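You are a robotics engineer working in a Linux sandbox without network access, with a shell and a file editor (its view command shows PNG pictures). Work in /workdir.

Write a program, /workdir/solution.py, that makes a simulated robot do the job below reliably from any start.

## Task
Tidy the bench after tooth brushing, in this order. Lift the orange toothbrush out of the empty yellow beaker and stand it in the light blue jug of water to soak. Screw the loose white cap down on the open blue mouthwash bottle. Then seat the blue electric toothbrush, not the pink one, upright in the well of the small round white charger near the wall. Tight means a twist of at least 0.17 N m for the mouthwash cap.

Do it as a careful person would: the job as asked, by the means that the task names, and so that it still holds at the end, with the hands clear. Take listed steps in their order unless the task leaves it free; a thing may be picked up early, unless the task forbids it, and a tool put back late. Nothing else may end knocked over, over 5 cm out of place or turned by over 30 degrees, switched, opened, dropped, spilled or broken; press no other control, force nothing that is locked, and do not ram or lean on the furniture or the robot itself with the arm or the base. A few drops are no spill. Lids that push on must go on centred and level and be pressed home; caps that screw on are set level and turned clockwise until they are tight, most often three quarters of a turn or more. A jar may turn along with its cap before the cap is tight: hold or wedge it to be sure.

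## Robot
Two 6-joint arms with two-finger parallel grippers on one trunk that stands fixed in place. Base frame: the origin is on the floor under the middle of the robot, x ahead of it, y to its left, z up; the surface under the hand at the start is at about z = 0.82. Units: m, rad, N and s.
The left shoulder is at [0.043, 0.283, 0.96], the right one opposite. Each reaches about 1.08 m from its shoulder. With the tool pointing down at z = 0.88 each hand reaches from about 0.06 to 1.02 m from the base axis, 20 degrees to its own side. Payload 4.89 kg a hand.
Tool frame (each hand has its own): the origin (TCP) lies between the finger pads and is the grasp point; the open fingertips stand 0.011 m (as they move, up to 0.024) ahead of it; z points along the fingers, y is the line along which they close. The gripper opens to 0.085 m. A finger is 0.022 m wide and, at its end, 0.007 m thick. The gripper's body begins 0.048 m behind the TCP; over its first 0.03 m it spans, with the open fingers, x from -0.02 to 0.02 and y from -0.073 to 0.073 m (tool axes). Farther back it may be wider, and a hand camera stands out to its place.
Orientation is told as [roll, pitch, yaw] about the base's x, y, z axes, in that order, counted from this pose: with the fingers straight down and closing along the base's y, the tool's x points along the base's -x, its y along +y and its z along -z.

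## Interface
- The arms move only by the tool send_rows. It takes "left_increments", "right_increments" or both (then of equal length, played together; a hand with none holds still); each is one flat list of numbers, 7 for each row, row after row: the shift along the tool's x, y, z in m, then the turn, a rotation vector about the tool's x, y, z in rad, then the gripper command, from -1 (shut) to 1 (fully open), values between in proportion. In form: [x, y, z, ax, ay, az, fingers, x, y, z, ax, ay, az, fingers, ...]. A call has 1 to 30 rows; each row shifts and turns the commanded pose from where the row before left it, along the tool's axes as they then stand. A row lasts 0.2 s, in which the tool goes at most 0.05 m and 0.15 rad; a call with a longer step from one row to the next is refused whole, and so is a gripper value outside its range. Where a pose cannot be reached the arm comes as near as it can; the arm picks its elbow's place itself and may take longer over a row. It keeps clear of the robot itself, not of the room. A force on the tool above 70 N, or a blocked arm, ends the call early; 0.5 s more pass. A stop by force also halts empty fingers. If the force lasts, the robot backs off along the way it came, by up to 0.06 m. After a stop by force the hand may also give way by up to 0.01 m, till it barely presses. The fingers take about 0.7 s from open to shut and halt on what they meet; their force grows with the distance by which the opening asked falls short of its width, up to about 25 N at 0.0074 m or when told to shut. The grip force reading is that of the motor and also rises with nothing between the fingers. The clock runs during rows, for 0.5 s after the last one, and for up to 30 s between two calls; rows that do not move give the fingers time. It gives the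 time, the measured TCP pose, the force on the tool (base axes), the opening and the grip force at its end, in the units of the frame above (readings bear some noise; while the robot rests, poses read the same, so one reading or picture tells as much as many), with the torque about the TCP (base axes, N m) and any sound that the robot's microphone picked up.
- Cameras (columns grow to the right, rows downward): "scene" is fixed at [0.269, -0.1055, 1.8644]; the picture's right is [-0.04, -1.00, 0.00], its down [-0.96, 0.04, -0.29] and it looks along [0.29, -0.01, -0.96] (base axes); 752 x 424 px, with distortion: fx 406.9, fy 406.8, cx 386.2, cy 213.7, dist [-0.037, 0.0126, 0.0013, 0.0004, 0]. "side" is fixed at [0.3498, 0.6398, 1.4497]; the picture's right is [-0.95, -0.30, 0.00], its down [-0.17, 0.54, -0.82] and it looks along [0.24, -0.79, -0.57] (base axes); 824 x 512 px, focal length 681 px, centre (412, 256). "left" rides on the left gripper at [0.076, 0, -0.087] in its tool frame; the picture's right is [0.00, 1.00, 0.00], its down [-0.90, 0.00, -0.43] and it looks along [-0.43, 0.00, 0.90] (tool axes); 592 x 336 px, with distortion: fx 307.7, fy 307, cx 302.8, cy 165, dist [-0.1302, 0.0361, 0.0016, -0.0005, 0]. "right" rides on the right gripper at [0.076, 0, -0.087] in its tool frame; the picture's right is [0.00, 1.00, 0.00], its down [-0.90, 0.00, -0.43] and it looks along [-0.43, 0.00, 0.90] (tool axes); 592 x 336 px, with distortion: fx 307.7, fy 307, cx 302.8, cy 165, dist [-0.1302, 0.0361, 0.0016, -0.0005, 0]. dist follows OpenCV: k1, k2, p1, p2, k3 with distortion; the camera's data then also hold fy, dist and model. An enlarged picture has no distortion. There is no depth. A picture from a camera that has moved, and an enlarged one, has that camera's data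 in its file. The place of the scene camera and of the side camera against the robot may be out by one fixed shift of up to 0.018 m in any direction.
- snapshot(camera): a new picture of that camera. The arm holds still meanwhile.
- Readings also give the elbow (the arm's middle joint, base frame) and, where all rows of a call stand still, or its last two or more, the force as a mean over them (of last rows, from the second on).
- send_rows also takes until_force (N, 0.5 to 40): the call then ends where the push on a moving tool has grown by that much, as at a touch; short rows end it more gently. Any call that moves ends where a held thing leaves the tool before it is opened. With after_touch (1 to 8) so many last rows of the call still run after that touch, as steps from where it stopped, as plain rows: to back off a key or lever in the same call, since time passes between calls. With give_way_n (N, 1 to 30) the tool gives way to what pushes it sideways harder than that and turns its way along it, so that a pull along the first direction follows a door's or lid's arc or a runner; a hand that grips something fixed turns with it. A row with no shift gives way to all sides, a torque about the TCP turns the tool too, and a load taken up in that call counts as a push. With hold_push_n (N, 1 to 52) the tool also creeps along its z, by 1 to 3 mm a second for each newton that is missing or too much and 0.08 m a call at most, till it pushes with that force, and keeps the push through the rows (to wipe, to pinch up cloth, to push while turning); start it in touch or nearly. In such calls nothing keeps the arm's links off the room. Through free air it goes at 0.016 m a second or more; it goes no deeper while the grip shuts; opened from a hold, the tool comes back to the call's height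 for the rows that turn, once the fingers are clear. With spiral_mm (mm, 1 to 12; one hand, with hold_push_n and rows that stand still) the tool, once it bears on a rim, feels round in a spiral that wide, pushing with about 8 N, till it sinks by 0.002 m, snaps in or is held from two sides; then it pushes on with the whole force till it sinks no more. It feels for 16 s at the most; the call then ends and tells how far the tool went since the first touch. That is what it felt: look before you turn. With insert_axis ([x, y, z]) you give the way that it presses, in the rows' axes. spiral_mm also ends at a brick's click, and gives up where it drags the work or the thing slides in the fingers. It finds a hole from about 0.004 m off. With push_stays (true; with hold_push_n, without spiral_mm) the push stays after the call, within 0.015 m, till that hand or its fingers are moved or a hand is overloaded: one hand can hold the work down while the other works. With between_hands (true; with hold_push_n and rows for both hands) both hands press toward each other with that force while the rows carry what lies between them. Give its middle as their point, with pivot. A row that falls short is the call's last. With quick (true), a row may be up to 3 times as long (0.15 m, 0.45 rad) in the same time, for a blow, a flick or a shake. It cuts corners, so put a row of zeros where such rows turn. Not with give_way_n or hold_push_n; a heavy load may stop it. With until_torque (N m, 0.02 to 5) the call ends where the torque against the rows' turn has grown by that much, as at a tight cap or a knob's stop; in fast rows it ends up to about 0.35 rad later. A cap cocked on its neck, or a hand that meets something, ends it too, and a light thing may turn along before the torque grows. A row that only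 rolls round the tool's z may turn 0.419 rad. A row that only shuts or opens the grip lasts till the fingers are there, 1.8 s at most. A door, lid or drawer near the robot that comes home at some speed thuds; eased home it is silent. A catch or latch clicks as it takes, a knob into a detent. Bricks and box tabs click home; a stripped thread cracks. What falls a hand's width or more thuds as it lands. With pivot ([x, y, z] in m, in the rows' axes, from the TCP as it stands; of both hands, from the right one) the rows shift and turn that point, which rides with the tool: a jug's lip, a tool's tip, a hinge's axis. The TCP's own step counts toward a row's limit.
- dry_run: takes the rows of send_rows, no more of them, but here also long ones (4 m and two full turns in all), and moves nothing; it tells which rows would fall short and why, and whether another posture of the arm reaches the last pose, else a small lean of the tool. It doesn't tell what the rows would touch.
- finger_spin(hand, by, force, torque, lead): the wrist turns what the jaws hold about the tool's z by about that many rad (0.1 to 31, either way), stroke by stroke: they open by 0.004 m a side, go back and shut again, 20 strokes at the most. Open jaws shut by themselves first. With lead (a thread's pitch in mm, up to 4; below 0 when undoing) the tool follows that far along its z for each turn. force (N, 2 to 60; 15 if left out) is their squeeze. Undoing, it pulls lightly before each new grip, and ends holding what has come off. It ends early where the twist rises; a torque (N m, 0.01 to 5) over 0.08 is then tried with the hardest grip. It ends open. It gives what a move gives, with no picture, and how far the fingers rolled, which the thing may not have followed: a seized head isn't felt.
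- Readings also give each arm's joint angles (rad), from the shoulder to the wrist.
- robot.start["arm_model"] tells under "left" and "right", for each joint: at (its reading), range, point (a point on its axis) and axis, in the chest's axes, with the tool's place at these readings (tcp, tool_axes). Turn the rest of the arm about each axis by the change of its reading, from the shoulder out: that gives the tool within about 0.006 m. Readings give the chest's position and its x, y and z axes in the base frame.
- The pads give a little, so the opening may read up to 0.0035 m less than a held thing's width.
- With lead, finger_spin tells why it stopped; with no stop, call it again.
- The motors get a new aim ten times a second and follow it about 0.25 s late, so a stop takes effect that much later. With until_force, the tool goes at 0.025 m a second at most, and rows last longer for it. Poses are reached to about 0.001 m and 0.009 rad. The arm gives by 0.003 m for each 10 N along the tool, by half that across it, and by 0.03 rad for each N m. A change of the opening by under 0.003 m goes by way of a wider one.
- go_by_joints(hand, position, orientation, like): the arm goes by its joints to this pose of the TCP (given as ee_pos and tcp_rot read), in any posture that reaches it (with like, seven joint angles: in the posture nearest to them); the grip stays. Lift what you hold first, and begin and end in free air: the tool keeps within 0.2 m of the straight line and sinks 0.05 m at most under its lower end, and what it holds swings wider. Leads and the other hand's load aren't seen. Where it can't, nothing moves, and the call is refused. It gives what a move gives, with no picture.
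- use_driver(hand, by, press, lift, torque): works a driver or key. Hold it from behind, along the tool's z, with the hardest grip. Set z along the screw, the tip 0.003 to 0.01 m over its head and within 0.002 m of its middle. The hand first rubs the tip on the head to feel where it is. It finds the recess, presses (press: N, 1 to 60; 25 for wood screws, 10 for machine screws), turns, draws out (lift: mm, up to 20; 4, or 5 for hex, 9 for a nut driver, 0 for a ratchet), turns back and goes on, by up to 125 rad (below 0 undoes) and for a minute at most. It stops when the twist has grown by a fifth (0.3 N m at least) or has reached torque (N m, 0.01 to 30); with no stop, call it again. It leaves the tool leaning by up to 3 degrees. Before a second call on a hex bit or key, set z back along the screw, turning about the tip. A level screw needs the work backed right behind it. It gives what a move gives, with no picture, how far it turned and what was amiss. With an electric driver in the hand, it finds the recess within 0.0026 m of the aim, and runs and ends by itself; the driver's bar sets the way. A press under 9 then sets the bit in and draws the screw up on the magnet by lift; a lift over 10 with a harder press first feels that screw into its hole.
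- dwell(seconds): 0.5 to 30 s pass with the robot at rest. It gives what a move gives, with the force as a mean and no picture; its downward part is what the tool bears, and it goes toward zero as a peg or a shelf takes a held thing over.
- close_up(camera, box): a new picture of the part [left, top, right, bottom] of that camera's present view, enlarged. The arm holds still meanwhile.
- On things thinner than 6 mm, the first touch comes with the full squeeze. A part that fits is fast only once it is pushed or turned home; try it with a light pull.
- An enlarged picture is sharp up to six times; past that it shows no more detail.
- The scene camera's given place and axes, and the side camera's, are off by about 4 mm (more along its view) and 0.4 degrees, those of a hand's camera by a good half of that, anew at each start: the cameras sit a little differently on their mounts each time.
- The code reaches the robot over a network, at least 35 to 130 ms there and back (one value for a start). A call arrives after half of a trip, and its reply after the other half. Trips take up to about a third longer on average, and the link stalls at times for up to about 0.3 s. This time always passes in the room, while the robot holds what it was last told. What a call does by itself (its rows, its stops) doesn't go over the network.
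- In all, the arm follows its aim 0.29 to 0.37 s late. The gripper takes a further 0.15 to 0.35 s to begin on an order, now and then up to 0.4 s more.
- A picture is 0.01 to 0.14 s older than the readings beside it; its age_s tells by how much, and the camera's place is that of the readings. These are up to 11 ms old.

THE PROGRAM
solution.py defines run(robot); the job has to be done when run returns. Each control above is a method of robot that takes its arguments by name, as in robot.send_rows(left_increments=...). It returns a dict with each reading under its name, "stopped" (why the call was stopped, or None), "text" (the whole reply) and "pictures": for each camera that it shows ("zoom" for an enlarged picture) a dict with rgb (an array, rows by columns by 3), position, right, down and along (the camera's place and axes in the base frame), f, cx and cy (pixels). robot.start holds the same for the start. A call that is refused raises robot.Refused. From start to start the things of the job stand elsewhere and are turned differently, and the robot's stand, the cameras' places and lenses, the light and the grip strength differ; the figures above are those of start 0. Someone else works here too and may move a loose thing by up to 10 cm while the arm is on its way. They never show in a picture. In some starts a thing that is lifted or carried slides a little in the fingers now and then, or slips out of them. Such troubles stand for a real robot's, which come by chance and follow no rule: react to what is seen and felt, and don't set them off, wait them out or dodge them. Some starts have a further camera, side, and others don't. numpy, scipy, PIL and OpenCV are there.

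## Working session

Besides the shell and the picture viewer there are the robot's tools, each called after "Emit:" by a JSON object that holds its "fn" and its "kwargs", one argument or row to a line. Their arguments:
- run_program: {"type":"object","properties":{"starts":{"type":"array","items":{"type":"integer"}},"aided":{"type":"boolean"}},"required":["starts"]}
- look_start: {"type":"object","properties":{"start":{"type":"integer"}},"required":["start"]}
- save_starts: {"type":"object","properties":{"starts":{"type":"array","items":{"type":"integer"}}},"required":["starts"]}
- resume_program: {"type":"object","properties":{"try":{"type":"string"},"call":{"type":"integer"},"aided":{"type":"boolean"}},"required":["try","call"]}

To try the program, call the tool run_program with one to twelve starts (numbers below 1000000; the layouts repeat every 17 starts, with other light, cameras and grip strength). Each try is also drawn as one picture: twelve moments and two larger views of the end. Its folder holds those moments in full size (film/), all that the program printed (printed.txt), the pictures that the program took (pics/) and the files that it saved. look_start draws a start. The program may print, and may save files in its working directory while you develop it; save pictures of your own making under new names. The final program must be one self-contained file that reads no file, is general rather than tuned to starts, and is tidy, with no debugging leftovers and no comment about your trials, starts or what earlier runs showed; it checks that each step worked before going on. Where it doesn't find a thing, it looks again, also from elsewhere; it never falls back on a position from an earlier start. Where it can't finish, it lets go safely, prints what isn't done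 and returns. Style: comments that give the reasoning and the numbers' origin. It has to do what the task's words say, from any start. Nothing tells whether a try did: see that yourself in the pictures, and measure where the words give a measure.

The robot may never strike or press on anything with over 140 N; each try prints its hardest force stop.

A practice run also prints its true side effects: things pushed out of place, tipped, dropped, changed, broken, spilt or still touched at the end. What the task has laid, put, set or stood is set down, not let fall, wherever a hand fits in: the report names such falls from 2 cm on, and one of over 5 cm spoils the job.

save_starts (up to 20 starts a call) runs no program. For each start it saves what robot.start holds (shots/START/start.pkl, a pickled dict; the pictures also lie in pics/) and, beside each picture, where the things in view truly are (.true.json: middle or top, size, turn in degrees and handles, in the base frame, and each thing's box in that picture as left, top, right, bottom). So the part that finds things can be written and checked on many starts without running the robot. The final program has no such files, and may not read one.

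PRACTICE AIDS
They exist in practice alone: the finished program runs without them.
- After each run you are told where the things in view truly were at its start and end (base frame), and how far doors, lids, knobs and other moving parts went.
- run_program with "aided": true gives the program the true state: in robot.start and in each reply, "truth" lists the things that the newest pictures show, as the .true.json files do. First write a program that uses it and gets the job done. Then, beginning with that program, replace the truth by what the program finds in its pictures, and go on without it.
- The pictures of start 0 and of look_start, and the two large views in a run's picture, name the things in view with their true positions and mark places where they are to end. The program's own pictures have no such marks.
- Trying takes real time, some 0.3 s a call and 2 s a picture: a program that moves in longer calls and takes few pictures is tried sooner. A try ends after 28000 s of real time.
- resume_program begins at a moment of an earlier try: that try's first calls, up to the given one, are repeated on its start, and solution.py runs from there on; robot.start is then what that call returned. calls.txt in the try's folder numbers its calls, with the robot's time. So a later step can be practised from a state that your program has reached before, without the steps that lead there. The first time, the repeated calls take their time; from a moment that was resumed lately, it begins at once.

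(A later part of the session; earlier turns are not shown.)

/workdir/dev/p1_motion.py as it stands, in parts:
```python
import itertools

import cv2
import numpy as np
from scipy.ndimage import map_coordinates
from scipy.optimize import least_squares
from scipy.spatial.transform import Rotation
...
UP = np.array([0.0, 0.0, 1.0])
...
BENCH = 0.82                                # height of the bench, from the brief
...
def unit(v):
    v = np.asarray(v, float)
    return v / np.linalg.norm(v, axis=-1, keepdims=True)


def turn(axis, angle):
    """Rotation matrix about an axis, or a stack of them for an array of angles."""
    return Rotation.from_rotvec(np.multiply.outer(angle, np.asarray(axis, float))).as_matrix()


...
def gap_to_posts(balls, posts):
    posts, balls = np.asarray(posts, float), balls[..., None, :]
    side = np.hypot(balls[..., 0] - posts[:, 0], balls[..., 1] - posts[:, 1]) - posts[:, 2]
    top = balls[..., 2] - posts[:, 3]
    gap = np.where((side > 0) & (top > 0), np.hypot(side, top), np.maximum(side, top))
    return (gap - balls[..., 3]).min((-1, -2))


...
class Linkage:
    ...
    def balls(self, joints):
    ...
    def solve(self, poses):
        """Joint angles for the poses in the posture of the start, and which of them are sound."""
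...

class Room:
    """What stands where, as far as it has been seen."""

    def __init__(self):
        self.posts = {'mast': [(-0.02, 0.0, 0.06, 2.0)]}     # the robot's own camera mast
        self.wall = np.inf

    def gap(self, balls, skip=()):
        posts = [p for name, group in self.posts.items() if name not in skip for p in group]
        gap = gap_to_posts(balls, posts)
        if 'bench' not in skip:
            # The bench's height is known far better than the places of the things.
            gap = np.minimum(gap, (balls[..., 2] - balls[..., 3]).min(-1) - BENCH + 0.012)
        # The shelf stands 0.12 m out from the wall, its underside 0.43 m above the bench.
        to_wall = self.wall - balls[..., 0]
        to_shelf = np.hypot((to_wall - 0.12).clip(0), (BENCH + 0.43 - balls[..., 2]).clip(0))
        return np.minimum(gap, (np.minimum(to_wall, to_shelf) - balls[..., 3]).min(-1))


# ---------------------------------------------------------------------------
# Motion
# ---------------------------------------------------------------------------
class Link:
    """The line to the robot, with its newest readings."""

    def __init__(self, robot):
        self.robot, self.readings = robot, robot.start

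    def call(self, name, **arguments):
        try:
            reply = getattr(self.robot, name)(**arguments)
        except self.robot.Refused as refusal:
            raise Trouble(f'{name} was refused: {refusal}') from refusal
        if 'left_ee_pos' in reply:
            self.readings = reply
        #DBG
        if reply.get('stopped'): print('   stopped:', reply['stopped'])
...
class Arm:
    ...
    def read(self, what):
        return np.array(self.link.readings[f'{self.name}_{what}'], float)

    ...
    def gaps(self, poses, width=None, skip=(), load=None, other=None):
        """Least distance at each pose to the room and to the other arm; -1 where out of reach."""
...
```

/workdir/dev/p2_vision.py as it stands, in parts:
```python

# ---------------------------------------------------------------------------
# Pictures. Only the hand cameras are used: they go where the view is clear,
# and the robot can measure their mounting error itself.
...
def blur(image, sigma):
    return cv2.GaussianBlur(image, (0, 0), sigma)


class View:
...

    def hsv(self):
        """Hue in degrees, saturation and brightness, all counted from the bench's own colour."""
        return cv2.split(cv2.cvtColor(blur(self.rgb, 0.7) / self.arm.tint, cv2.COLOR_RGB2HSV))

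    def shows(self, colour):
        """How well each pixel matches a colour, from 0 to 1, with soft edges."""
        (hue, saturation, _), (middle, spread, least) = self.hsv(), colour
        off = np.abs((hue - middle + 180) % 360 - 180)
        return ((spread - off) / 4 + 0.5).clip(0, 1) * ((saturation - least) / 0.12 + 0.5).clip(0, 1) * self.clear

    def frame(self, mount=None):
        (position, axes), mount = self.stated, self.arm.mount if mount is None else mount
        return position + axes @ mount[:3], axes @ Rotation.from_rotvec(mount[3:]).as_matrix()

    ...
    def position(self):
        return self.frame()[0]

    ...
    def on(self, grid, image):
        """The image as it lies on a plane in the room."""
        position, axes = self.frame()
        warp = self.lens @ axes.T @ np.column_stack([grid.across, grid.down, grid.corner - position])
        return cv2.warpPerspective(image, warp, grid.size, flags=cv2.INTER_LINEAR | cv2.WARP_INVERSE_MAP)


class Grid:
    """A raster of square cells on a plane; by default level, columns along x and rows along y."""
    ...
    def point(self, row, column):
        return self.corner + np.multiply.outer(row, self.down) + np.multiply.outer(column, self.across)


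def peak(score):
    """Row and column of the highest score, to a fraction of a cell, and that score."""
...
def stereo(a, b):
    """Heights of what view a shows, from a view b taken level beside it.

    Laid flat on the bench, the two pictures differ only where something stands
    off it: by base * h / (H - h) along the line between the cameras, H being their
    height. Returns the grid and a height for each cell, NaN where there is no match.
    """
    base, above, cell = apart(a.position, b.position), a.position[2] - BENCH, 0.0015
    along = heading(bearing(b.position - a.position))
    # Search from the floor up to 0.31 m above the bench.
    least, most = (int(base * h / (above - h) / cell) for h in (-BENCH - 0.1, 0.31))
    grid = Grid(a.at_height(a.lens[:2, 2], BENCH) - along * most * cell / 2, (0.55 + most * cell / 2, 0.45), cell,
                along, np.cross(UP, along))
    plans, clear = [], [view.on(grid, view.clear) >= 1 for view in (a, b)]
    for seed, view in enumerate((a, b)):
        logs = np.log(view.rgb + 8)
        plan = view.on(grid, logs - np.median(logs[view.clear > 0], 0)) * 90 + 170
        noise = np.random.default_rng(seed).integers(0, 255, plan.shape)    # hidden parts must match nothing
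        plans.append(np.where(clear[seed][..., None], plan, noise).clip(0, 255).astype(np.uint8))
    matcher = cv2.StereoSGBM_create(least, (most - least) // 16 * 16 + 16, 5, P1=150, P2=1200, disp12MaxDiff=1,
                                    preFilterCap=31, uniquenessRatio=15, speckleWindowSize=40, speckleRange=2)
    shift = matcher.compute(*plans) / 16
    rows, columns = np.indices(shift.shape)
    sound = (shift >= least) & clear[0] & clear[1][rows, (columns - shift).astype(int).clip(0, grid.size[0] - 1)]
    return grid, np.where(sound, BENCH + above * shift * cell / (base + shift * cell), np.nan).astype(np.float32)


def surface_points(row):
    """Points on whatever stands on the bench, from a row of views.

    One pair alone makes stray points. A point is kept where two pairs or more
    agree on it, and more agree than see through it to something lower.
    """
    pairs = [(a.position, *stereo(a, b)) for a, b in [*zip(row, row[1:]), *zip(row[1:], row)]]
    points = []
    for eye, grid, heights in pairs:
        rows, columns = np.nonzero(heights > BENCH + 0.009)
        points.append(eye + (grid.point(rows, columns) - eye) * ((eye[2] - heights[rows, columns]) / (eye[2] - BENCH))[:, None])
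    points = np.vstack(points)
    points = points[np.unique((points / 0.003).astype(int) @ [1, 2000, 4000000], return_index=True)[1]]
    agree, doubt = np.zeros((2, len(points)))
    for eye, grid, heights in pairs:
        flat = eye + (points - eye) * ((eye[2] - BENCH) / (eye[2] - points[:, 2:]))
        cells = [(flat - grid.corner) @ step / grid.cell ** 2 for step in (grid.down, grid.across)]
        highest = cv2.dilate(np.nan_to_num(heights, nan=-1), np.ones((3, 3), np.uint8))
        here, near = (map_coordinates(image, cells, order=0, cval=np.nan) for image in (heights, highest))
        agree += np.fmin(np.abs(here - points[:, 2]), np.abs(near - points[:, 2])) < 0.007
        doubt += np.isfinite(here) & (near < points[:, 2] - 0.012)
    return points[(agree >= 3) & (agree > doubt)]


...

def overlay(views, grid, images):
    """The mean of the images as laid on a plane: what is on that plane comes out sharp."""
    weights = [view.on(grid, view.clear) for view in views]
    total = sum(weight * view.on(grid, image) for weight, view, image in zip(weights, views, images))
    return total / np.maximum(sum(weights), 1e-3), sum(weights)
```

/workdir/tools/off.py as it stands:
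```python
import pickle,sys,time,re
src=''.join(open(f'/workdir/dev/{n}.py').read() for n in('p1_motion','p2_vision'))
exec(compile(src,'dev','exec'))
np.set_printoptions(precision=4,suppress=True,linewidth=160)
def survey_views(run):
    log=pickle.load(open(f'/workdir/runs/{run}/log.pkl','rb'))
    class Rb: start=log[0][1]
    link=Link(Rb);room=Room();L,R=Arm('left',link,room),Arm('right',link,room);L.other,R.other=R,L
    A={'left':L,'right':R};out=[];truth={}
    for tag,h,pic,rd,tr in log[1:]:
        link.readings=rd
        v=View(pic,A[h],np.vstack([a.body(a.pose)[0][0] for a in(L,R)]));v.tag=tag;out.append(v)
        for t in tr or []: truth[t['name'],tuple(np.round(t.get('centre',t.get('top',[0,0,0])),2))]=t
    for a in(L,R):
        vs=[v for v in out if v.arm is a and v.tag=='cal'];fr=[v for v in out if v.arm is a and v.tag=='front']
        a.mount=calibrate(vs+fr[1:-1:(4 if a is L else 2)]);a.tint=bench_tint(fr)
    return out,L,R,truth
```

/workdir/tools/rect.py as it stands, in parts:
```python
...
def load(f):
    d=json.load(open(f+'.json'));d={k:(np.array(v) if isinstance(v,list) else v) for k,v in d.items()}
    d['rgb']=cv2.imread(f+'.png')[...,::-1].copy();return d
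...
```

View /workdir/out/m.png

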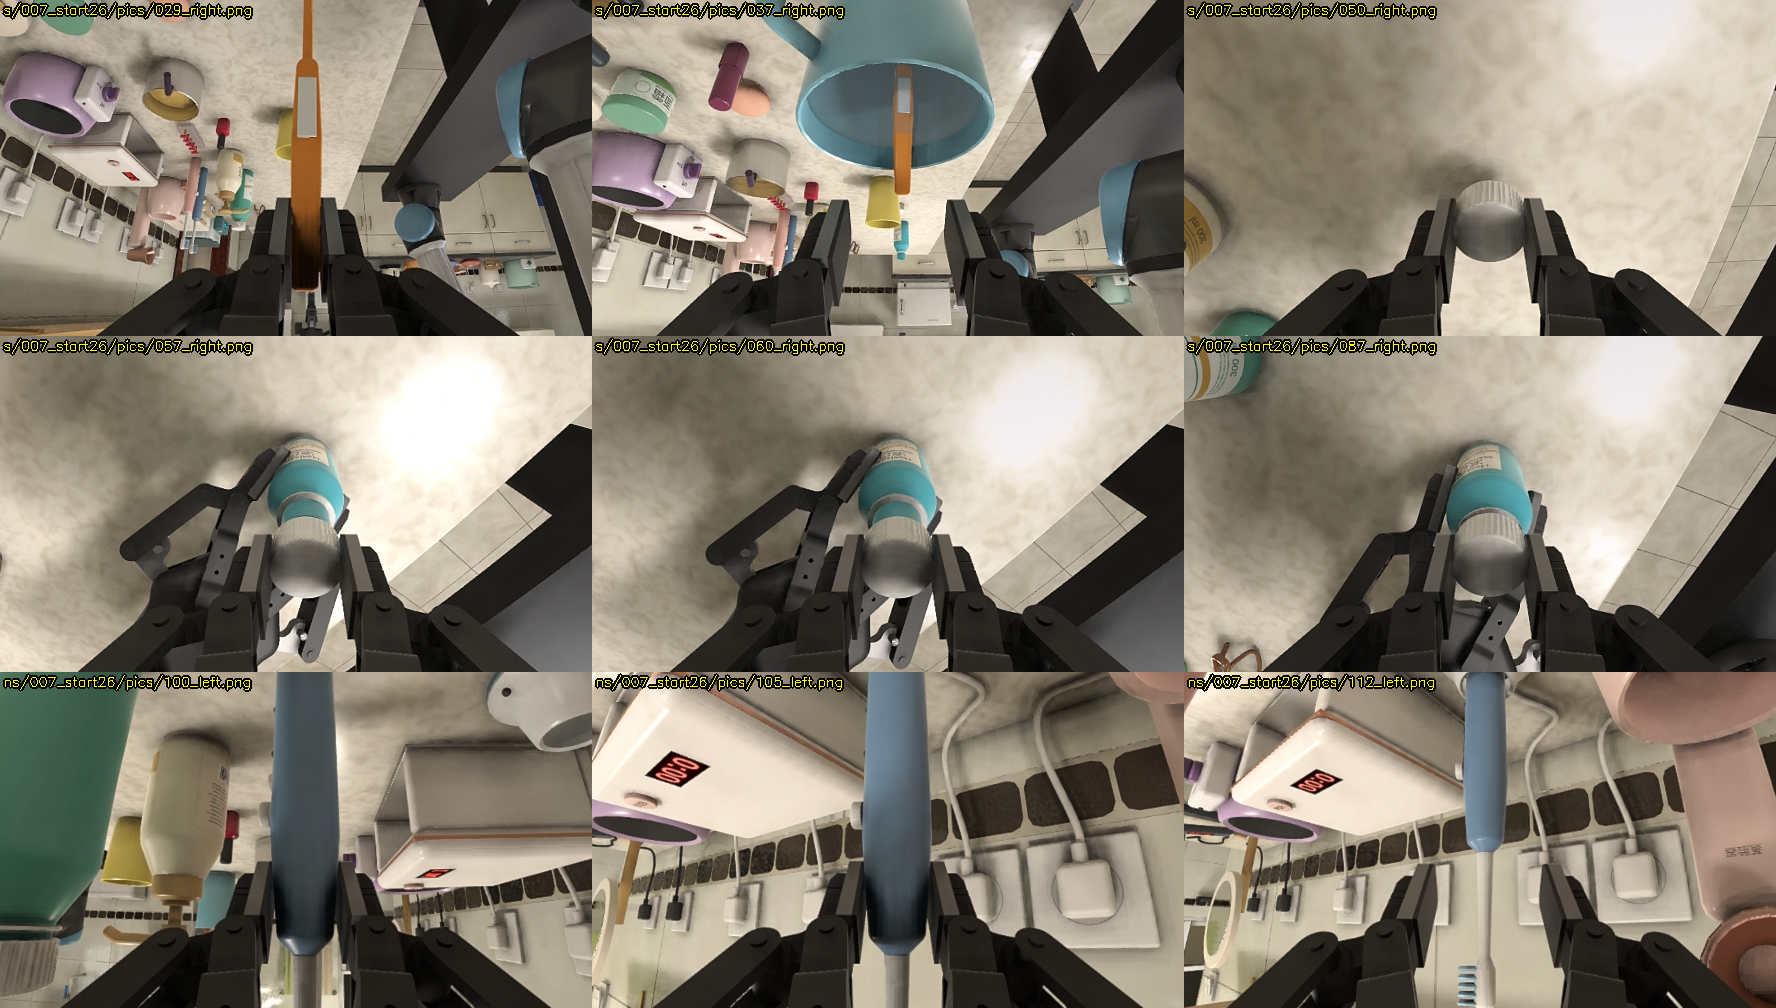

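```bash
cd /workdir
python3 - <<'E'
import re
s=open('dev/p1_motion.py').read()
s=s.replace("import itertools\n","import heapq\nimport itertools\nfrom typing import NamedTuple\n")
s=s.replace("from scipy.ndimage import map_coordinates\n","from scipy import ndimage\n")
old=s[s.index("class Room:"):s.index("# ---------------------------------------------------------------------------\n# Motion")]
new='''class Room:
    """What stands where: a map of the bench, and named posts for the things of the job."""
    CELL, CORNER, SHAPE = 0.006, np.array([0.05, -0.84, BENCH]), (195, 281, 70)

    def __init__(self):
        self.posts = {'mast': [(-0.02, 0.0, 0.06, 2.0)]}     # the robot's own camera mast
        self.wall = np.inf
        self.distance = np.ones(self.SHAPE)

    def chart(self, points):
        """Map the points that belong to no named post; all that lies under a point counts as solid."""
        far = points[:, 0]
        self.wall = np.median(far[far > np.percentile(far, 99.5) - 0.04])
        posts = [post for group in self.posts.values() for post in group]
        points = points[gap_to_posts(np.c_[points, np.zeros(len(points))][:, None], posts) > 0.012]
        cells = np.round((points - self.CORNER) / self.CELL).astype(int)
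        cells = cells[((cells >= 0) & (cells < self.SHAPE)).all(1)]
        tops = np.full(self.SHAPE[:2], -1)
        np.maximum.at(tops, tuple(cells[:, :2].T), cells[:, 2])
        self.distance = ndimage.distance_transform_edt(np.arange(self.SHAPE[2]) > tops[..., None], self.CELL)

    def gap(self, balls, skip=()):
        cells = np.moveaxis((balls[..., :3] - self.CORNER) / self.CELL, -1, 0)
        gap = (ndimage.map_coordinates(self.distance, cells, order=1, mode='nearest') - balls[..., 3]).min(-1)
        posts = [post for name, group in self.posts.items() if name not in skip for post in group]
        gap = np.minimum(gap, gap_to_posts(balls, posts))
        if 'bench' not in skip:
            # The bench's height is known far better than the places of the things.
            gap = np.minimum(gap, (balls[..., 2] - balls[..., 3]).min(-1) - BENCH + 0.015)
        # The shelf stands 0.12 m out from the wall, its underside 0.43 m above the bench.
        to_wall = self.wall - balls[..., 0]
        to_shelf = np.hypot((to_wall - 0.12).clip(0), (BENCH + 0.43 - balls[..., 2]).clip(0))
        return np.minimum(gap, (np.minimum(to_wall, to_shelf) - balls[..., 3]).min(-1))


'''
s=s.replace(old,new)
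open('dev/p1_motion.py','w').write(s)

s=open('dev/p2_vision.py').read()
s=s.replace("map_coordinates(image","ndimage.map_coordinates(image")
s=s.replace("a.position[2] - BENCH, 0.0015","a.position[2] - BENCH, 0.0018")
s=s.replace("heights > BENCH + 0.009","heights > BENCH + 0.012")
s=s.replace("""    return points[(agree >= 3) & (agree > doubt)]
""","""    points = points[(agree >= 3) & (agree > doubt)]
    # The stray points that are left come in specks far smaller than a brush head.
    cells = ((points - points.min(0)) / 0.006).astype(int)
    filled = np.zeros(cells.max(0) + 1, bool)
    filled[tuple(cells.T)] = True
    cluster = ndimage.label(filled, np.ones((3, 3, 3)))[0][tuple(cells.T)]
    return points[np.bincount(cluster)[cluster] >= 30]
""")
old=s[s.index("    def hsv(self):"):s.index("    def frame(self, mount=None):")]
new='''    def shows(self, colour):
        """How well each pixel matches a colour, from 0 to 1, once the bench is made grey."""
        hue, saturation, _ = cv2.split(cv2.cvtColor(blur(self.rgb, 0.7) / self.arm.tint, cv2.COLOR_RGB2HSV))
        if colour is None:
            return ((0.22 - saturation) / 0.1).clip(0, 1)
        off = np.abs((hue - colour.hue + 180) % 360 - 180)
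        return ((colour.spread - off) / 4 + 0.5).clip(0, 1) * ((saturation - colour.vivid) / 0.12 + 0.5).clip(0, 1)

'''
s=s.replace(old,new)
s=s[:s.index("def overlay(")]
s+='''def overlay(views, grid, images):
    """The mean of the images as laid on a plane: what is on that plane comes out sharp.

    Where only one of many views sees a cell, the mean there is toned down.
    """
    seen = sum(view.on(grid, view.clear) for view in views)
    total = sum(view.on(grid, image * view.clear) for view, image in zip(views, images))
    return total / np.maximum(seen, min(len(views), 3))


def face(view, disc):
    """An image in which the disc is lighter than what surrounds it."""
    return view.shows(disc.colour) if disc.shade == 'colour' else view.grey * (1 if disc.shade == 'light' else -1)


def find_disc(views, disc, middle, extent):
    """Where the disc fits best within `extent` of `middle`, or None.

    The score is the share of its outline along which the picture's slope points to
    the centre, so it does not depend on the light; the colour inside weighs it.
    """
    cells = 8                                           # to the radius
    grid = Grid([*middle[:2], disc.height], np.add(extent, disc.radius), disc.radius / cells)
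    slopes, seen = 0, 0
    for view in views:
        pixel = np.linalg.norm(view.position - [*middle[:2], disc.height]) / view.lens[0, 0]
        slope = np.array(np.gradient(blur(view.on(grid, blur(face(view, disc), max(0.4, grid.cell / pixel / 3))), 0.8)))
        weight = cv2.erode(view.on(grid, view.clear), np.ones((5, 5), np.uint8))
        slopes, seen = slopes + weight * slope / np.sqrt(np.sum(slope ** 2, 0) + 0.015 ** 2), seen + weight
    slopes /= np.maximum(seen, min(len(views), 3))
    offsets = np.mgrid[-cells - 2:cells + 3, -cells - 2:cells + 3].astype(np.float32)
    radii = np.hypot(*offsets) + 1e-6
    ring = np.exp(-(radii - cells) ** 2)
    score = -sum(cv2.filter2D(slope, -1, ring * offset / radii / ring.sum()) for slope, offset in zip(slopes, offsets))
    score *= blur(overlay(views, grid, [view.shows(disc.colour) for view in views]), cells / 2)
    row, column, best = peak(score)
    #DBG
    s2=score.copy();cv2.circle(s2,(int(column),int(row)),2*cells,0,-1);print('   disc',disc.name,len(views),grid.point(row,column).round(4),round(best,2),'next',round(float(s2.max()),2),grid.point(*peak(s2)[:2]).round(2))
    #END
    return grid.point(row, column) if best > 0.3 else None


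def find_rod(views, rod, middle, extent, cell):
    """The ends of the rod's coloured part, its thicker end first, or None.

    The cells that have its colour in nearly all views make up its body.
    """
    images = [view.shows(rod.colour) for view in views]
    heights = np.arange(BENCH, BENCH + 0.21, cell)
    grid = Grid([*middle[:2], 0], extent, cell)
    body = np.array([overlay(views, Grid([*middle[:2], z], extent, cell), images) for z in heights]) > 0.72
    # A white patch or key parts the colour; bridge such gaps.
    labels = ndimage.label(ndimage.maximum_filter(body, int(0.02 / cell)))[0][body]
    layers, rows, columns = np.nonzero(body)
    points, sizes = grid.point(rows, columns) + np.outer(heights[layers], UP), np.bincount(labels)
    for label in np.argsort(-sizes)[:5]:
        own = points[labels == label]
        if len(own) < 30:
            break
        centre = own.mean(0)
        axes = np.linalg.svd(own - centre, full_matrices=False)[2]
        along, aside = (own - centre) @ axes[0], (own - centre) @ axes[2]
        ends = np.percentile(along, [0.2, 99.8])
        #DBG
        print('   rod',rod.name,len(own),(centre+np.outer(ends,axes[0])).round(4).tolist(),'len',np.ptp(ends).round(3),'std',((own-centre)@axes.T).std(0).round(4),'skew',ends.sum().round(3))
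        #END
        if 0.05 < np.ptp(ends) < 0.26 and aside.std() < 0.012:
            return centre + np.outer(ends[np.argsort(np.abs(ends))], axes[0])
    return None
'''
open('dev/p2_vision.py','w').write(s)
E
cat > dev/p1b_things.py <<'E'


# ---------------------------------------------------------------------------
# The things of the job. Sizes are measured off close pictures of them. Hues are
# in degrees, in pictures balanced so that the bench comes out grey.
# ---------------------------------------------------------------------------
class Colour(NamedTuple):
    hue: float
    spread: float       # half way to the nearest hue on the bench that is not meant
    vivid: float        # least saturation


class Disc(NamedTuple):
    """A round thing, known by one level circle on it."""
    name: str
    radius: float
    height: float
    shade: str          # the circle's inside against its outside: 'light', 'dark' or 'colour'
    colour: Colour      # None for white or grey
    outline: tuple      # (radius, top) of the posts that cover the thing


class Rod(NamedTuple):
    """A brush: gripped near one end, stood on the other."""
    name: str
    colour: Colour
    radius: float
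    grip: float         # from the end it will stand on to where it is gripped
    length: float
    opening: float      # of the fingers as they come and go
    angles: tuple       # between fingers and brush, the best first
    lean: float         # away from the hand as it is let go


JUG = Disc('jug', 0.0495, BENCH + 0.15, 'colour', Colour(203, 12, 0.14), ((0.052, BENCH + 0.15), (0.09, BENCH + 0.13)))
MOUTH = Disc('bottle', 0.0105, BENCH + 0.108, 'dark', Colour(194, 10, 0.3), ((0.022, BENCH + 0.08), (0.015, BENCH + 0.112)))
CAP = Disc('cap', 0.015, BENCH + 0.018, 'light', None, ((0.015, BENCH + 0.018),))
WELL = Disc('charger', 0.0168, BENCH + 0.04, 'dark', None, ((0.04, BENCH + 0.025), (0.022, BENCH + 0.04)))
ORANGE = Rod('orange toothbrush', Colour(29, 8, 0.52), 0.006, 0.162, 0.182, 0.04, (45, 55, 65, 75), 6)
ELECTRIC = Rod('electric toothbrush', Colour(214, 9, 0.22), 0.0143, 0.138, 0.243, 0.05, (48, 58, 40), 0)
E
sed -i "s/('p1_motion','p2_vision')/('p1_motion','p1b_things','p2_vision')/" tools/off.py
cat > /tmp/t6.py <<'E'
exec(open('/workdir/tools/off.py').read())
for run in('008_start0','008_start4','008_start15'):
    V,L,R,T=survey_views(run);rows=(V[:5],V[7:18:2],V[20::2]);V=V[:7]+V[7:18:2]+V[18:20]+V[20::2]
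    print([(k,t.get('centre',t.get('top'))) for (k,_),t in T.items() if k in('mouthwash cap','mouthwash bottle','toothbrush','electric toothbrush','toothbrush charger well','jug')])
    t=time.time()
    for d in(JUG,MOUTH,CAP,WELL): find_disc(V,d,[.65,0],(.42,.68))
    print(time.time()-t);t=time.time()
    for r in(ORANGE,ELECTRIC): find_rod(V,r,[.65,0],(.42,.68),.004)
    print(time.time()-t);t=time.time()
    P=np.vstack([surface_points(r) for r in rows]);print(time.time()-t);L.room.chart(P);print('wall',L.room.wall,time.time()-t)
E
python3 /tmp/t6.py
```

```text
   calibrate 1371 [ 0.3 -0.2 -1.3 -1.5  0.1  2.5] 0.11
   calibrate 498 [ 2.1  1.2 -2.1  2.2  2.4  7.2] 0.04
[('toothbrush', [0.45, -0.072, 0.918]), ('mouthwash bottle', [0.536, 0.096, 0.874]), ('electric toothbrush', [0.72, 0.2, 0.941]), ('toothbrush charger well', [0.823, 0.167, 0.834]), ('mouthwash cap', [0.42, 0.08, 0.829]), ('mouthwash cap', [0.605, 0.22, 0.982]), ('jug', [0.433, -0.412, 0.824]), ('mouthwash bottle', [0.605, 0.22, 0.904]), ('electric toothbrush', [0.72, 0.135, 0.941])]
   disc jug 20 [ 0.4307 -0.4099  0.97  ] 0.81 next 0.08 [0.75 0.65 0.97]
   disc bottle 20 [0.5348 0.0965 0.928 ] 0.88 next 0.3 [0.87 0.65 0.93]
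   disc cap 20 [0.4191 0.0803 0.838 ] 0.93 next 0.78 [0.7  0.58 0.84]
   disc charger 20 [ 1.0124 -0.0802  0.86  ] 0.67 next 0.67 [ 1.01 -0.03  0.86]
2.3787307739257812
   rod orange toothbrush 572 [[0.4475, 0.0153, 0.9218], [0.4503, -0.122, 0.9084]] len 0.138 std [0.0313 0.0218 0.0027] skew 0.055
   rod electric toothbrush 1067 [[0.727, 0.1984, 0.8278], [0.7133, 0.2012, 0.9807]] len 0.154 std [0.0374 0.0081 0.0059] skew -0.019
5.906846523284912
7.827977180480957
wall 1.040677127305229 8.699115753173828
   calibrate 1242 [ 1.9 -0.8  5.7  1.6 -1.8 -1. ] 0.07
   calibrate 519 [-0.7  0.2 -1.4  0.7 -0.1  0.6] 0.08
[('toothbrush', [0.5, -0.122, 0.918]), ('mouthwash bottle', [0.511, 0.353, 0.874]), ('electric toothbrush', [0.77, 0.15, 0.941]), ('toothbrush charger well', [0.859, 0.125, 0.834]), ('mouthwash cap', [0.47, 0.03, 0.829]), ('mouthwash cap', [0.655, 0.17, 0.982]), ('jug', [0.413, -0.446, 0.824]), ('mouthwash bottle', [0.655, 0.17, 0.904]), ('electric toothbrush', [0.77, 0.085, 0.941])]
   disc jug 20 [ 0.411  -0.4427  0.97  ] 0.8 next 0.22 [0.8  0.6  0.97]
   disc bottle 20 [0.5101 0.3533 0.928 ] 0.89 next 0.37 [0.88 0.62 0.93]
   disc cap 20 [0.469  0.0306 0.838 ] 0.93 next 0.76 [0.75 0.53 0.84]
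   disc charger 20 [1.0622 0.1917 0.86  ] 0.72 next 0.7 [1.06 0.57 0.86]
2.559964418411255
   rod orange toothbrush 391 [[0.4968, -0.0361, 0.9205], [0.5015, -0.1549, 0.9061]] len 0.12 std [0.0329 0.016  0.0025] skew 0.037
   rod electric toothbrush 1055 [[0.7653, 0.1514, 0.984], [0.7748, 0.1487, 0.8198]] len 0.165 std [0.0409 0.0089 0.0058] skew 0.015
5.914383888244629
7.614163398742676
wall 1.0923523300804185 8.51414179801941
   calibrate 1266 [ 0.2 -1.4  1.3  0.2 -1.1  1.6] 0.07
   calibrate 517 [ 2.2 -1.5 -1.8  1.6  3.   1. ] 0.06
[('toothbrush', [0.5, -0.072, 0.918]), ('mouthwash bottle', [0.531, 0.423, 0.874]), ('electric toothbrush', [0.77, 0.2, 0.941]), ('toothbrush charger well', [0.909, 0.179, 0.834]), ('mouthwash cap', [0.47, 0.08, 0.829]), ('mouthwash cap', [0.655, 0.22, 0.982]), ('jug', [0.45, -0.452, 0.824]), ('mouthwash bottle', [0.655, 0.22, 0.904]), ('electric toothbrush', [0.77, 0.135, 0.941])]
   disc jug 20 [ 0.4477 -0.4492  0.97  ] 0.79 next 0.11 [0.79 0.65 0.97]
   disc bottle 20 [0.5302 0.4218 0.928 ] 0.91 next 0.37 [0.78 0.66 0.93]
   disc cap 20 [0.469  0.0797 0.838 ] 0.92 next 0.77 [0.75 0.58 0.84]
   disc charger 20 [0.9078 0.1786 0.86  ] 0.87 next 0.75 [1.06 0.24 0.86]
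2.567445755004883
   rod orange toothbrush 803 [[0.4982, -0.1254, 0.9119], [0.499, 0.016, 0.9165]] len 0.141 std [0.0318 0.0249 0.003 ] skew -0.052
   rod electric toothbrush 1170 [[0.7756, 0.1993, 0.8315], [0.765, 0.1987, 0.9807]] len 0.15 std [0.038  0.0095 0.0058] skew -0.006
6.823710918426514
8.35354208946228
wall 1.0947659432223515 9.353596925735474
```

```bash
cd /workdir; python3 - <<'E'
s=open('dev/p2_vision.py').read()
old=s[s.index("def find_disc("):s.index("def find_rod(")]
new='''def find_discs(views, disc, middle, extent):
    """The places within `extent` of `middle` where the disc fits, the best first.

    The score is the share of its outline along which the picture's slope points to
    the centre, so it does not depend on the light; the colour inside weighs it.
    """
    cells = 8                                           # to the radius
    grid = Grid([*middle[:2], disc.height], np.add(extent, disc.radius), disc.radius / cells)
    colours, slopes, seen = [view.shows(disc.colour) for view in views], 0, 0
    for view, colour in zip(views, colours):
        pixel = np.linalg.norm(view.position - [*middle[:2], disc.height]) / view.lens[0, 0]
        image = blur(face(view, disc), max(0.4, grid.cell / pixel / 3))
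        slope = np.array(np.gradient(blur(view.on(grid, image), 0.8)))
        # Where a white thing should be, anything coloured is just in the way.
        weight = cv2.erode(view.on(grid, view.clear * (1 if disc.colour else colour)), np.ones((3, 3), np.uint8))
        slopes, seen = slopes + weight * slope / np.sqrt(np.sum(slope ** 2, 0) + 0.015 ** 2), seen + weight
    slopes /= np.maximum(seen, min(len(views), 3))
    offsets = np.mgrid[-cells - 2:cells + 3, -cells - 2:cells + 3].astype(np.float32)
    radii = np.hypot(*offsets) + 1e-6
    ring = np.exp(-(radii - cells) ** 2)
    score = -sum(cv2.filter2D(slope, -1, ring * offset / radii / ring.sum(), borderType=cv2.BORDER_CONSTANT)
                 for slope, offset in zip(slopes, offsets))
    score *= (2 * blur(overlay(views, grid, colours), cells / 2)).clip(0, 1)
    spots = []
    while len(spots) < 12 and score.max() > 0.3:
        row, column, best = peak(score)
        spots.append(grid.point(row, column))
        cv2.circle(score, (int(column), int(row)), 2 * cells, 0, -1)
        #DBG
        SCORES[tuple(spots[-1])] = round(best, 2)
        #END
    return spots


def edges(view, image, starts, ends):
    """Where the image falls most steeply on each line from start to end; hidden lines are left out."""
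    shares = np.linspace(0, 1, 61)
    pixels = view.pixels(starts[:, None] + (ends - starts)[:, None] * shares[:, None])
    profile, clear = (ndimage.map_coordinates(i, pixels[..., ::-1].transpose(2, 0, 1), order=1) for i in (image, view.clear))
    fall = -ndimage.gaussian_filter1d(profile, 2, axis=1, order=1, mode='nearest')
    # The middle of the steepest stretch is steadier than its one steepest step.
    nearby = np.abs(np.arange(len(shares)) - fall.argmax(1)[:, None]) <= 6
    weight = (fall - 0.6 * fall.max(1, keepdims=True)).clip(0) * nearby + 1e-12
    share = weight @ shares / weight.sum(1)
    return (starts + (ends - starts) * share[:, None])[(clear.min(1) > 0.99) & (fall.max(1) > 0.002)]


def fit_disc(view, disc, spot):
    """The disc's centre from its edge in an enlarged picture; None unless that edge is a true circle."""
    spokes = turn(UP, np.linspace(0, 2 * np.pi, 90, endpoint=False)) @ [disc.radius, 0, 0]
    rim = edges(view, blur(face(view, disc), 1), spot + 0.8 * spokes, spot + 1.2 * spokes)[:, :2]
    if len(rim) < 40:
        return None
    fit = least_squares(lambda c: (np.linalg.norm(rim - c[:2], axis=1) - c[2]) / disc.radius,
                        [*spot[:2], disc.radius], loss='cauchy', f_scale=0.015)
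    #DBG
    print('     fit', disc.name, fit.x, 'on', np.sum(np.abs(fit.fun) < 0.025), 'of', len(rim))
    #END
    if np.sum(np.abs(fit.fun) < 0.025) < 40 or abs(fit.x[2] / disc.radius - 1) > 0.12:
        return None
    return np.array([*fit.x[:2], spot[2]])


def crossing(views, points):
    """Where the lines of sight to the points meet, and by how much they miss it."""
    aside = [np.eye(3) - np.outer(*[unit(point - view.position)] * 2) for view, point in zip(views, points)]
    spot = np.linalg.solve(sum(aside), sum(a @ point for a, point in zip(aside, points)))
    return spot, max(np.linalg.norm(a @ (spot - point)) for a, point in zip(aside, points))


def flanks(view, a, b):
    """Stations along the line from a to b, and the direction across it in this view."""
    stations = np.linspace(a, b, 40)
    return stations, unit(np.cross(b - a, stations - view.position))


def still_there(view, colour, a, b, radius):
    """Whether the colour fills the outline of a rod from a to b, and ends there."""
    stations, across = flanks(view, a, b)
    image, shares = view.shows(colour), []
    for offset in (0.4 * radius, 1.1 * radius + 0.005):
        pixels = view.pixels(np.vstack([stations + offset * across, stations - offset * across]))[:, ::-1].T
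        seen = ndimage.map_coordinates(view.clear, pixels, order=0)
        shares.append(ndimage.map_coordinates(image, pixels, order=1) @ seen / max(seen.sum(), 10))
    #DBG
    print('     still_there', np.round(shares, 2))
    #END
    return shares[0] - shares[1] > 0.5


def fit_rod(view, colour, a, b, radius):
    """The axis of a rod that lies near the line from a to b, as two points, or None.

    Lines of sight that graze a rod pass its axis at one radius: its two edges
    give its bearing, their spacing its distance.
    """
    stations, across = flanks(view, a, b)
    image = view.shows(colour)
    sides = [edges(view, image, stations + side * (radius - 0.004) * across, stations + side * (radius + 0.004) * across)
             for side in (1, -1)]
    if min(map(len, sides)) < 15:
        return None
    sights, signs = unit(np.vstack(sides) - view.position), np.repeat([1, -1], list(map(len, sides)))
    frame = np.array([across[0], unit(np.cross(across[0], b - a))])

    def ends(shift):
        return np.array([a, b]) + shift.reshape(2, 2) @ frame

    def misfit(shift):
        first, second = ends(shift)
        return (unit(np.cross(second - first, sights)) @ (view.position - first) - signs * radius) / 0.0001
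    fit = least_squares(misfit, np.zeros(4), loss='cauchy', x_scale=0.001)
    #DBG
    print('     fit_rod', fit.x * 1000, 'on', np.sum(np.abs(fit.fun) < 2), 'of', len(sights))
    #END
    return ends(fit.x) if np.mean(np.abs(fit.fun) < 2) > 0.6 else None


'''
s=s.replace(old,new)
open('dev/p2_vision.py','w').write(s)
E
cat > dev/dbg.py <<'E'
#DBG
import pickle, time
LOG=[];SCORES={};TRUTH={}
def dump():
    pickle.dump(LOG,open('log.pkl','wb'))
def note_truth(reply):
    for t in reply.get('truth') or []:
        n,size=t['name'],t.get('size',[0])
        if n=='mouthwash cap' and max(size)>.034 or n=='mouthwash bottle' and max(size)>.13: continue
        if n=='electric toothbrush':
            if 'pink' not in TRUTH and round(t['centre'][1]*1000)%10==5: TRUTH['pink']=t
            if 'pink' in TRUTH and np.linalg.norm(np.subtract(t['centre'],TRUTH['pink']['centre']))<.01: continue
        TRUTH[n]=t
def truth(n):
    t=TRUTH.get({'jug':'jug','bottle':'mouthwash bottle','cap':'mouthwash cap','charger':'toothbrush charger well','orange toothbrush':'toothbrush'}.get(n,n))
    return t and (t.get('centre',t.get('top')),t.get('yaw'),t.get('tilt'))
np.set_printoptions(precision=4,suppress=True,linewidth=160)
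#END
E
cat > /tmp/t6.py <<'E'
exec(open('/workdir/tools/off.py').read())
for run in('008_start0','008_start4','008_start15'):
    V,L,R,T=survey_views(run);rows=(V[:5],V[7:18:2],V[20::2]);V=V[:7]+V[7:18:2]+V[18:20]+V[20::2]
    P=np.vstack([surface_points(r) for r in rows])
    for d in(JUG,MOUTH,CAP,WELL):
        print(d.name,[(p[:2].round(3).tolist(),SCORES[tuple(p)],int(np.sum((np.hypot(*(P-p)[:,:2].T)<d.radius+.008)&(np.abs(P[:,2]-p[2])<.007))),int(np.sum((np.hypot(*(P-p)[:,:2].T)<d.radius+.008)&(P[:,2]-p[2]>.02)))) for p in find_discs(V,d,[.65,0],(.42,.68))[:6]])
E
sed -i "s/('p1_motion','p1b_things','p2_vision')/('p1_motion','dbg','p1b_things','p2_vision')/" tools/off.py; python3 /tmp/t6.py | grep -v calib
python3 - <<'E'
import pickle,numpy as np
for s in range(17):
    st=pickle.load(open(f'/workdir/shots/{s}/start.pkl','rb'));p=st['pictures']['left']
    print(s,p['f'],p['cx'],p['cy'],p['rgb'].shape,p['dist'][:2],(p['position']-st['left_ee_pos']).round(3),p['along'].round(3)) if s%3==0 else 0
E
```

```text
jug [([0.431, -0.41], 0.87, 1788, 0)]
bottle [([0.535, 0.096], 0.95, 225, 0), ([0.842, 0.652], 0.36, 117, 0), ([0.866, 0.652], 0.35, 134, 0), ([0.741, 0.664], 0.34, 0, 0), ([0.424, -0.448], 0.33, 39, 307), ([0.894, 0.652], 0.32, 195, 0)]
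cap [([0.419, 0.08], 0.93, 786, 0), ([0.698, 0.583], 0.78, 0, 0), ([0.751, 0.18], 0.57, 1, 19), ([0.822, 0.411], 0.56, 304, 1788), ([0.956, -0.344], 0.53, 0, 0), ([0.796, 0.183], 0.53, 289, 143)]
charger [([0.822, 0.168], 0.88, 526, 1), ([1.012, -0.08], 0.67, 60, 87), ([1.014, -0.034], 0.67, 27, 231), ([1.014, 0.242], 0.66, 74, 1240), ([1.012, -0.223], 0.64, 0, 0), ([1.015, 0.202], 0.63, 133, 542)]
jug [([0.411, -0.443], 0.88, 1539, 0), ([0.796, 0.598], 0.45, 0, 0)]
bottle [([0.511, 0.353], 0.99, 387, 0), ([0.825, 0.603], 0.48, 0, 0), ([0.883, 0.607], 0.42, 242, 0), ([0.825, 0.654], 0.41, 0, 0), ([0.784, 0.658], 0.37, 0, 0), ([0.823, 0.68], 0.36, 0, 0)]
cap [([0.469, 0.031], 0.93, 807, 0), ([0.748, 0.534], 0.77, 42, 0), ([0.635, 0.554], 0.6, 306, 4), ([0.834, -0.22], 0.57, 296, 1307), ([0.644, 0.482], 0.54, 497, 2), ([0.871, 0.357], 0.53, 586, 1389)]
charger [([0.859, 0.125], 0.87, 490, 0), ([1.062, 0.192], 0.72, 70, 1343), ([1.057, 0.573], 0.7, 0, 0), ([1.056, 0.399], 0.68, 98, 825), ([1.058, 0.13], 0.63, 6, 550), ([1.069, -0.089], 0.6, 60, 330)]
jug [([0.448, -0.45], 0.87, 1518, 0)]
bottle [([0.53, 0.422], 0.98, 315, 0), ([0.784, 0.663], 0.44, 0, 0), ([0.884, 0.655], 0.41, 162, 0), ([0.91, 0.651], 0.34, 180, 0), ([0.824, 0.657], 0.31, 0, 0), ([0.806, 0.607], 0.31, 0, 0)]
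cap [([0.469, 0.08], 0.92, 794, 0), ([0.746, 0.582], 0.76, 0, 0), ([1.005, -0.344], 0.62, 1, 0), ([0.835, -0.171], 0.56, 359, 1453), ([0.635, 0.594], 0.55, 197, 12), ([0.879, 0.412], 0.55, 266, 829)]
charger [([0.908, 0.179], 0.9, 515, 0), ([1.062, 0.241], 0.75, 123, 1043), ([1.06, 0.2], 0.68, 126, 347), ([1.055, 0.448], 0.68, 0, 0), ([1.059, -0.217], 0.66, 0, 0), ([1.059, -0.316], 0.66, 0, 0)]
0 307.7 302.8 165.0 (336, 592, 3) [-0.1302  0.0361] [-0.076  0.001  0.087] [ 0.43   0.    -0.903]
3 307.7 302.8 165.0 (336, 592, 3) [-0.1302  0.0361] [-0.076 -0.     0.087] [ 0.43   0.001 -0.903]
6 307.7 302.8 165.0 (336, 592, 3) [-0.1302  0.0361] [-0.076 -0.     0.087] [ 0.43   0.    -0.903]
9 307.7 302.8 165.0 (336, 592, 3) [-0.1302  0.0361] [-0.076 -0.     0.087] [ 0.431 -0.    -0.902]
12 307.7 302.8 165.0 (336, 592, 3) [-0.1302  0.0361] [-0.076  0.001  0.087] [ 0.43  -0.    -0.903]
15 307.7 302.8 165.0 (336, 592, 3) [-0.1302  0.0361] [-0.076 -0.     0.087] [ 0.431 -0.    -0.902]
```

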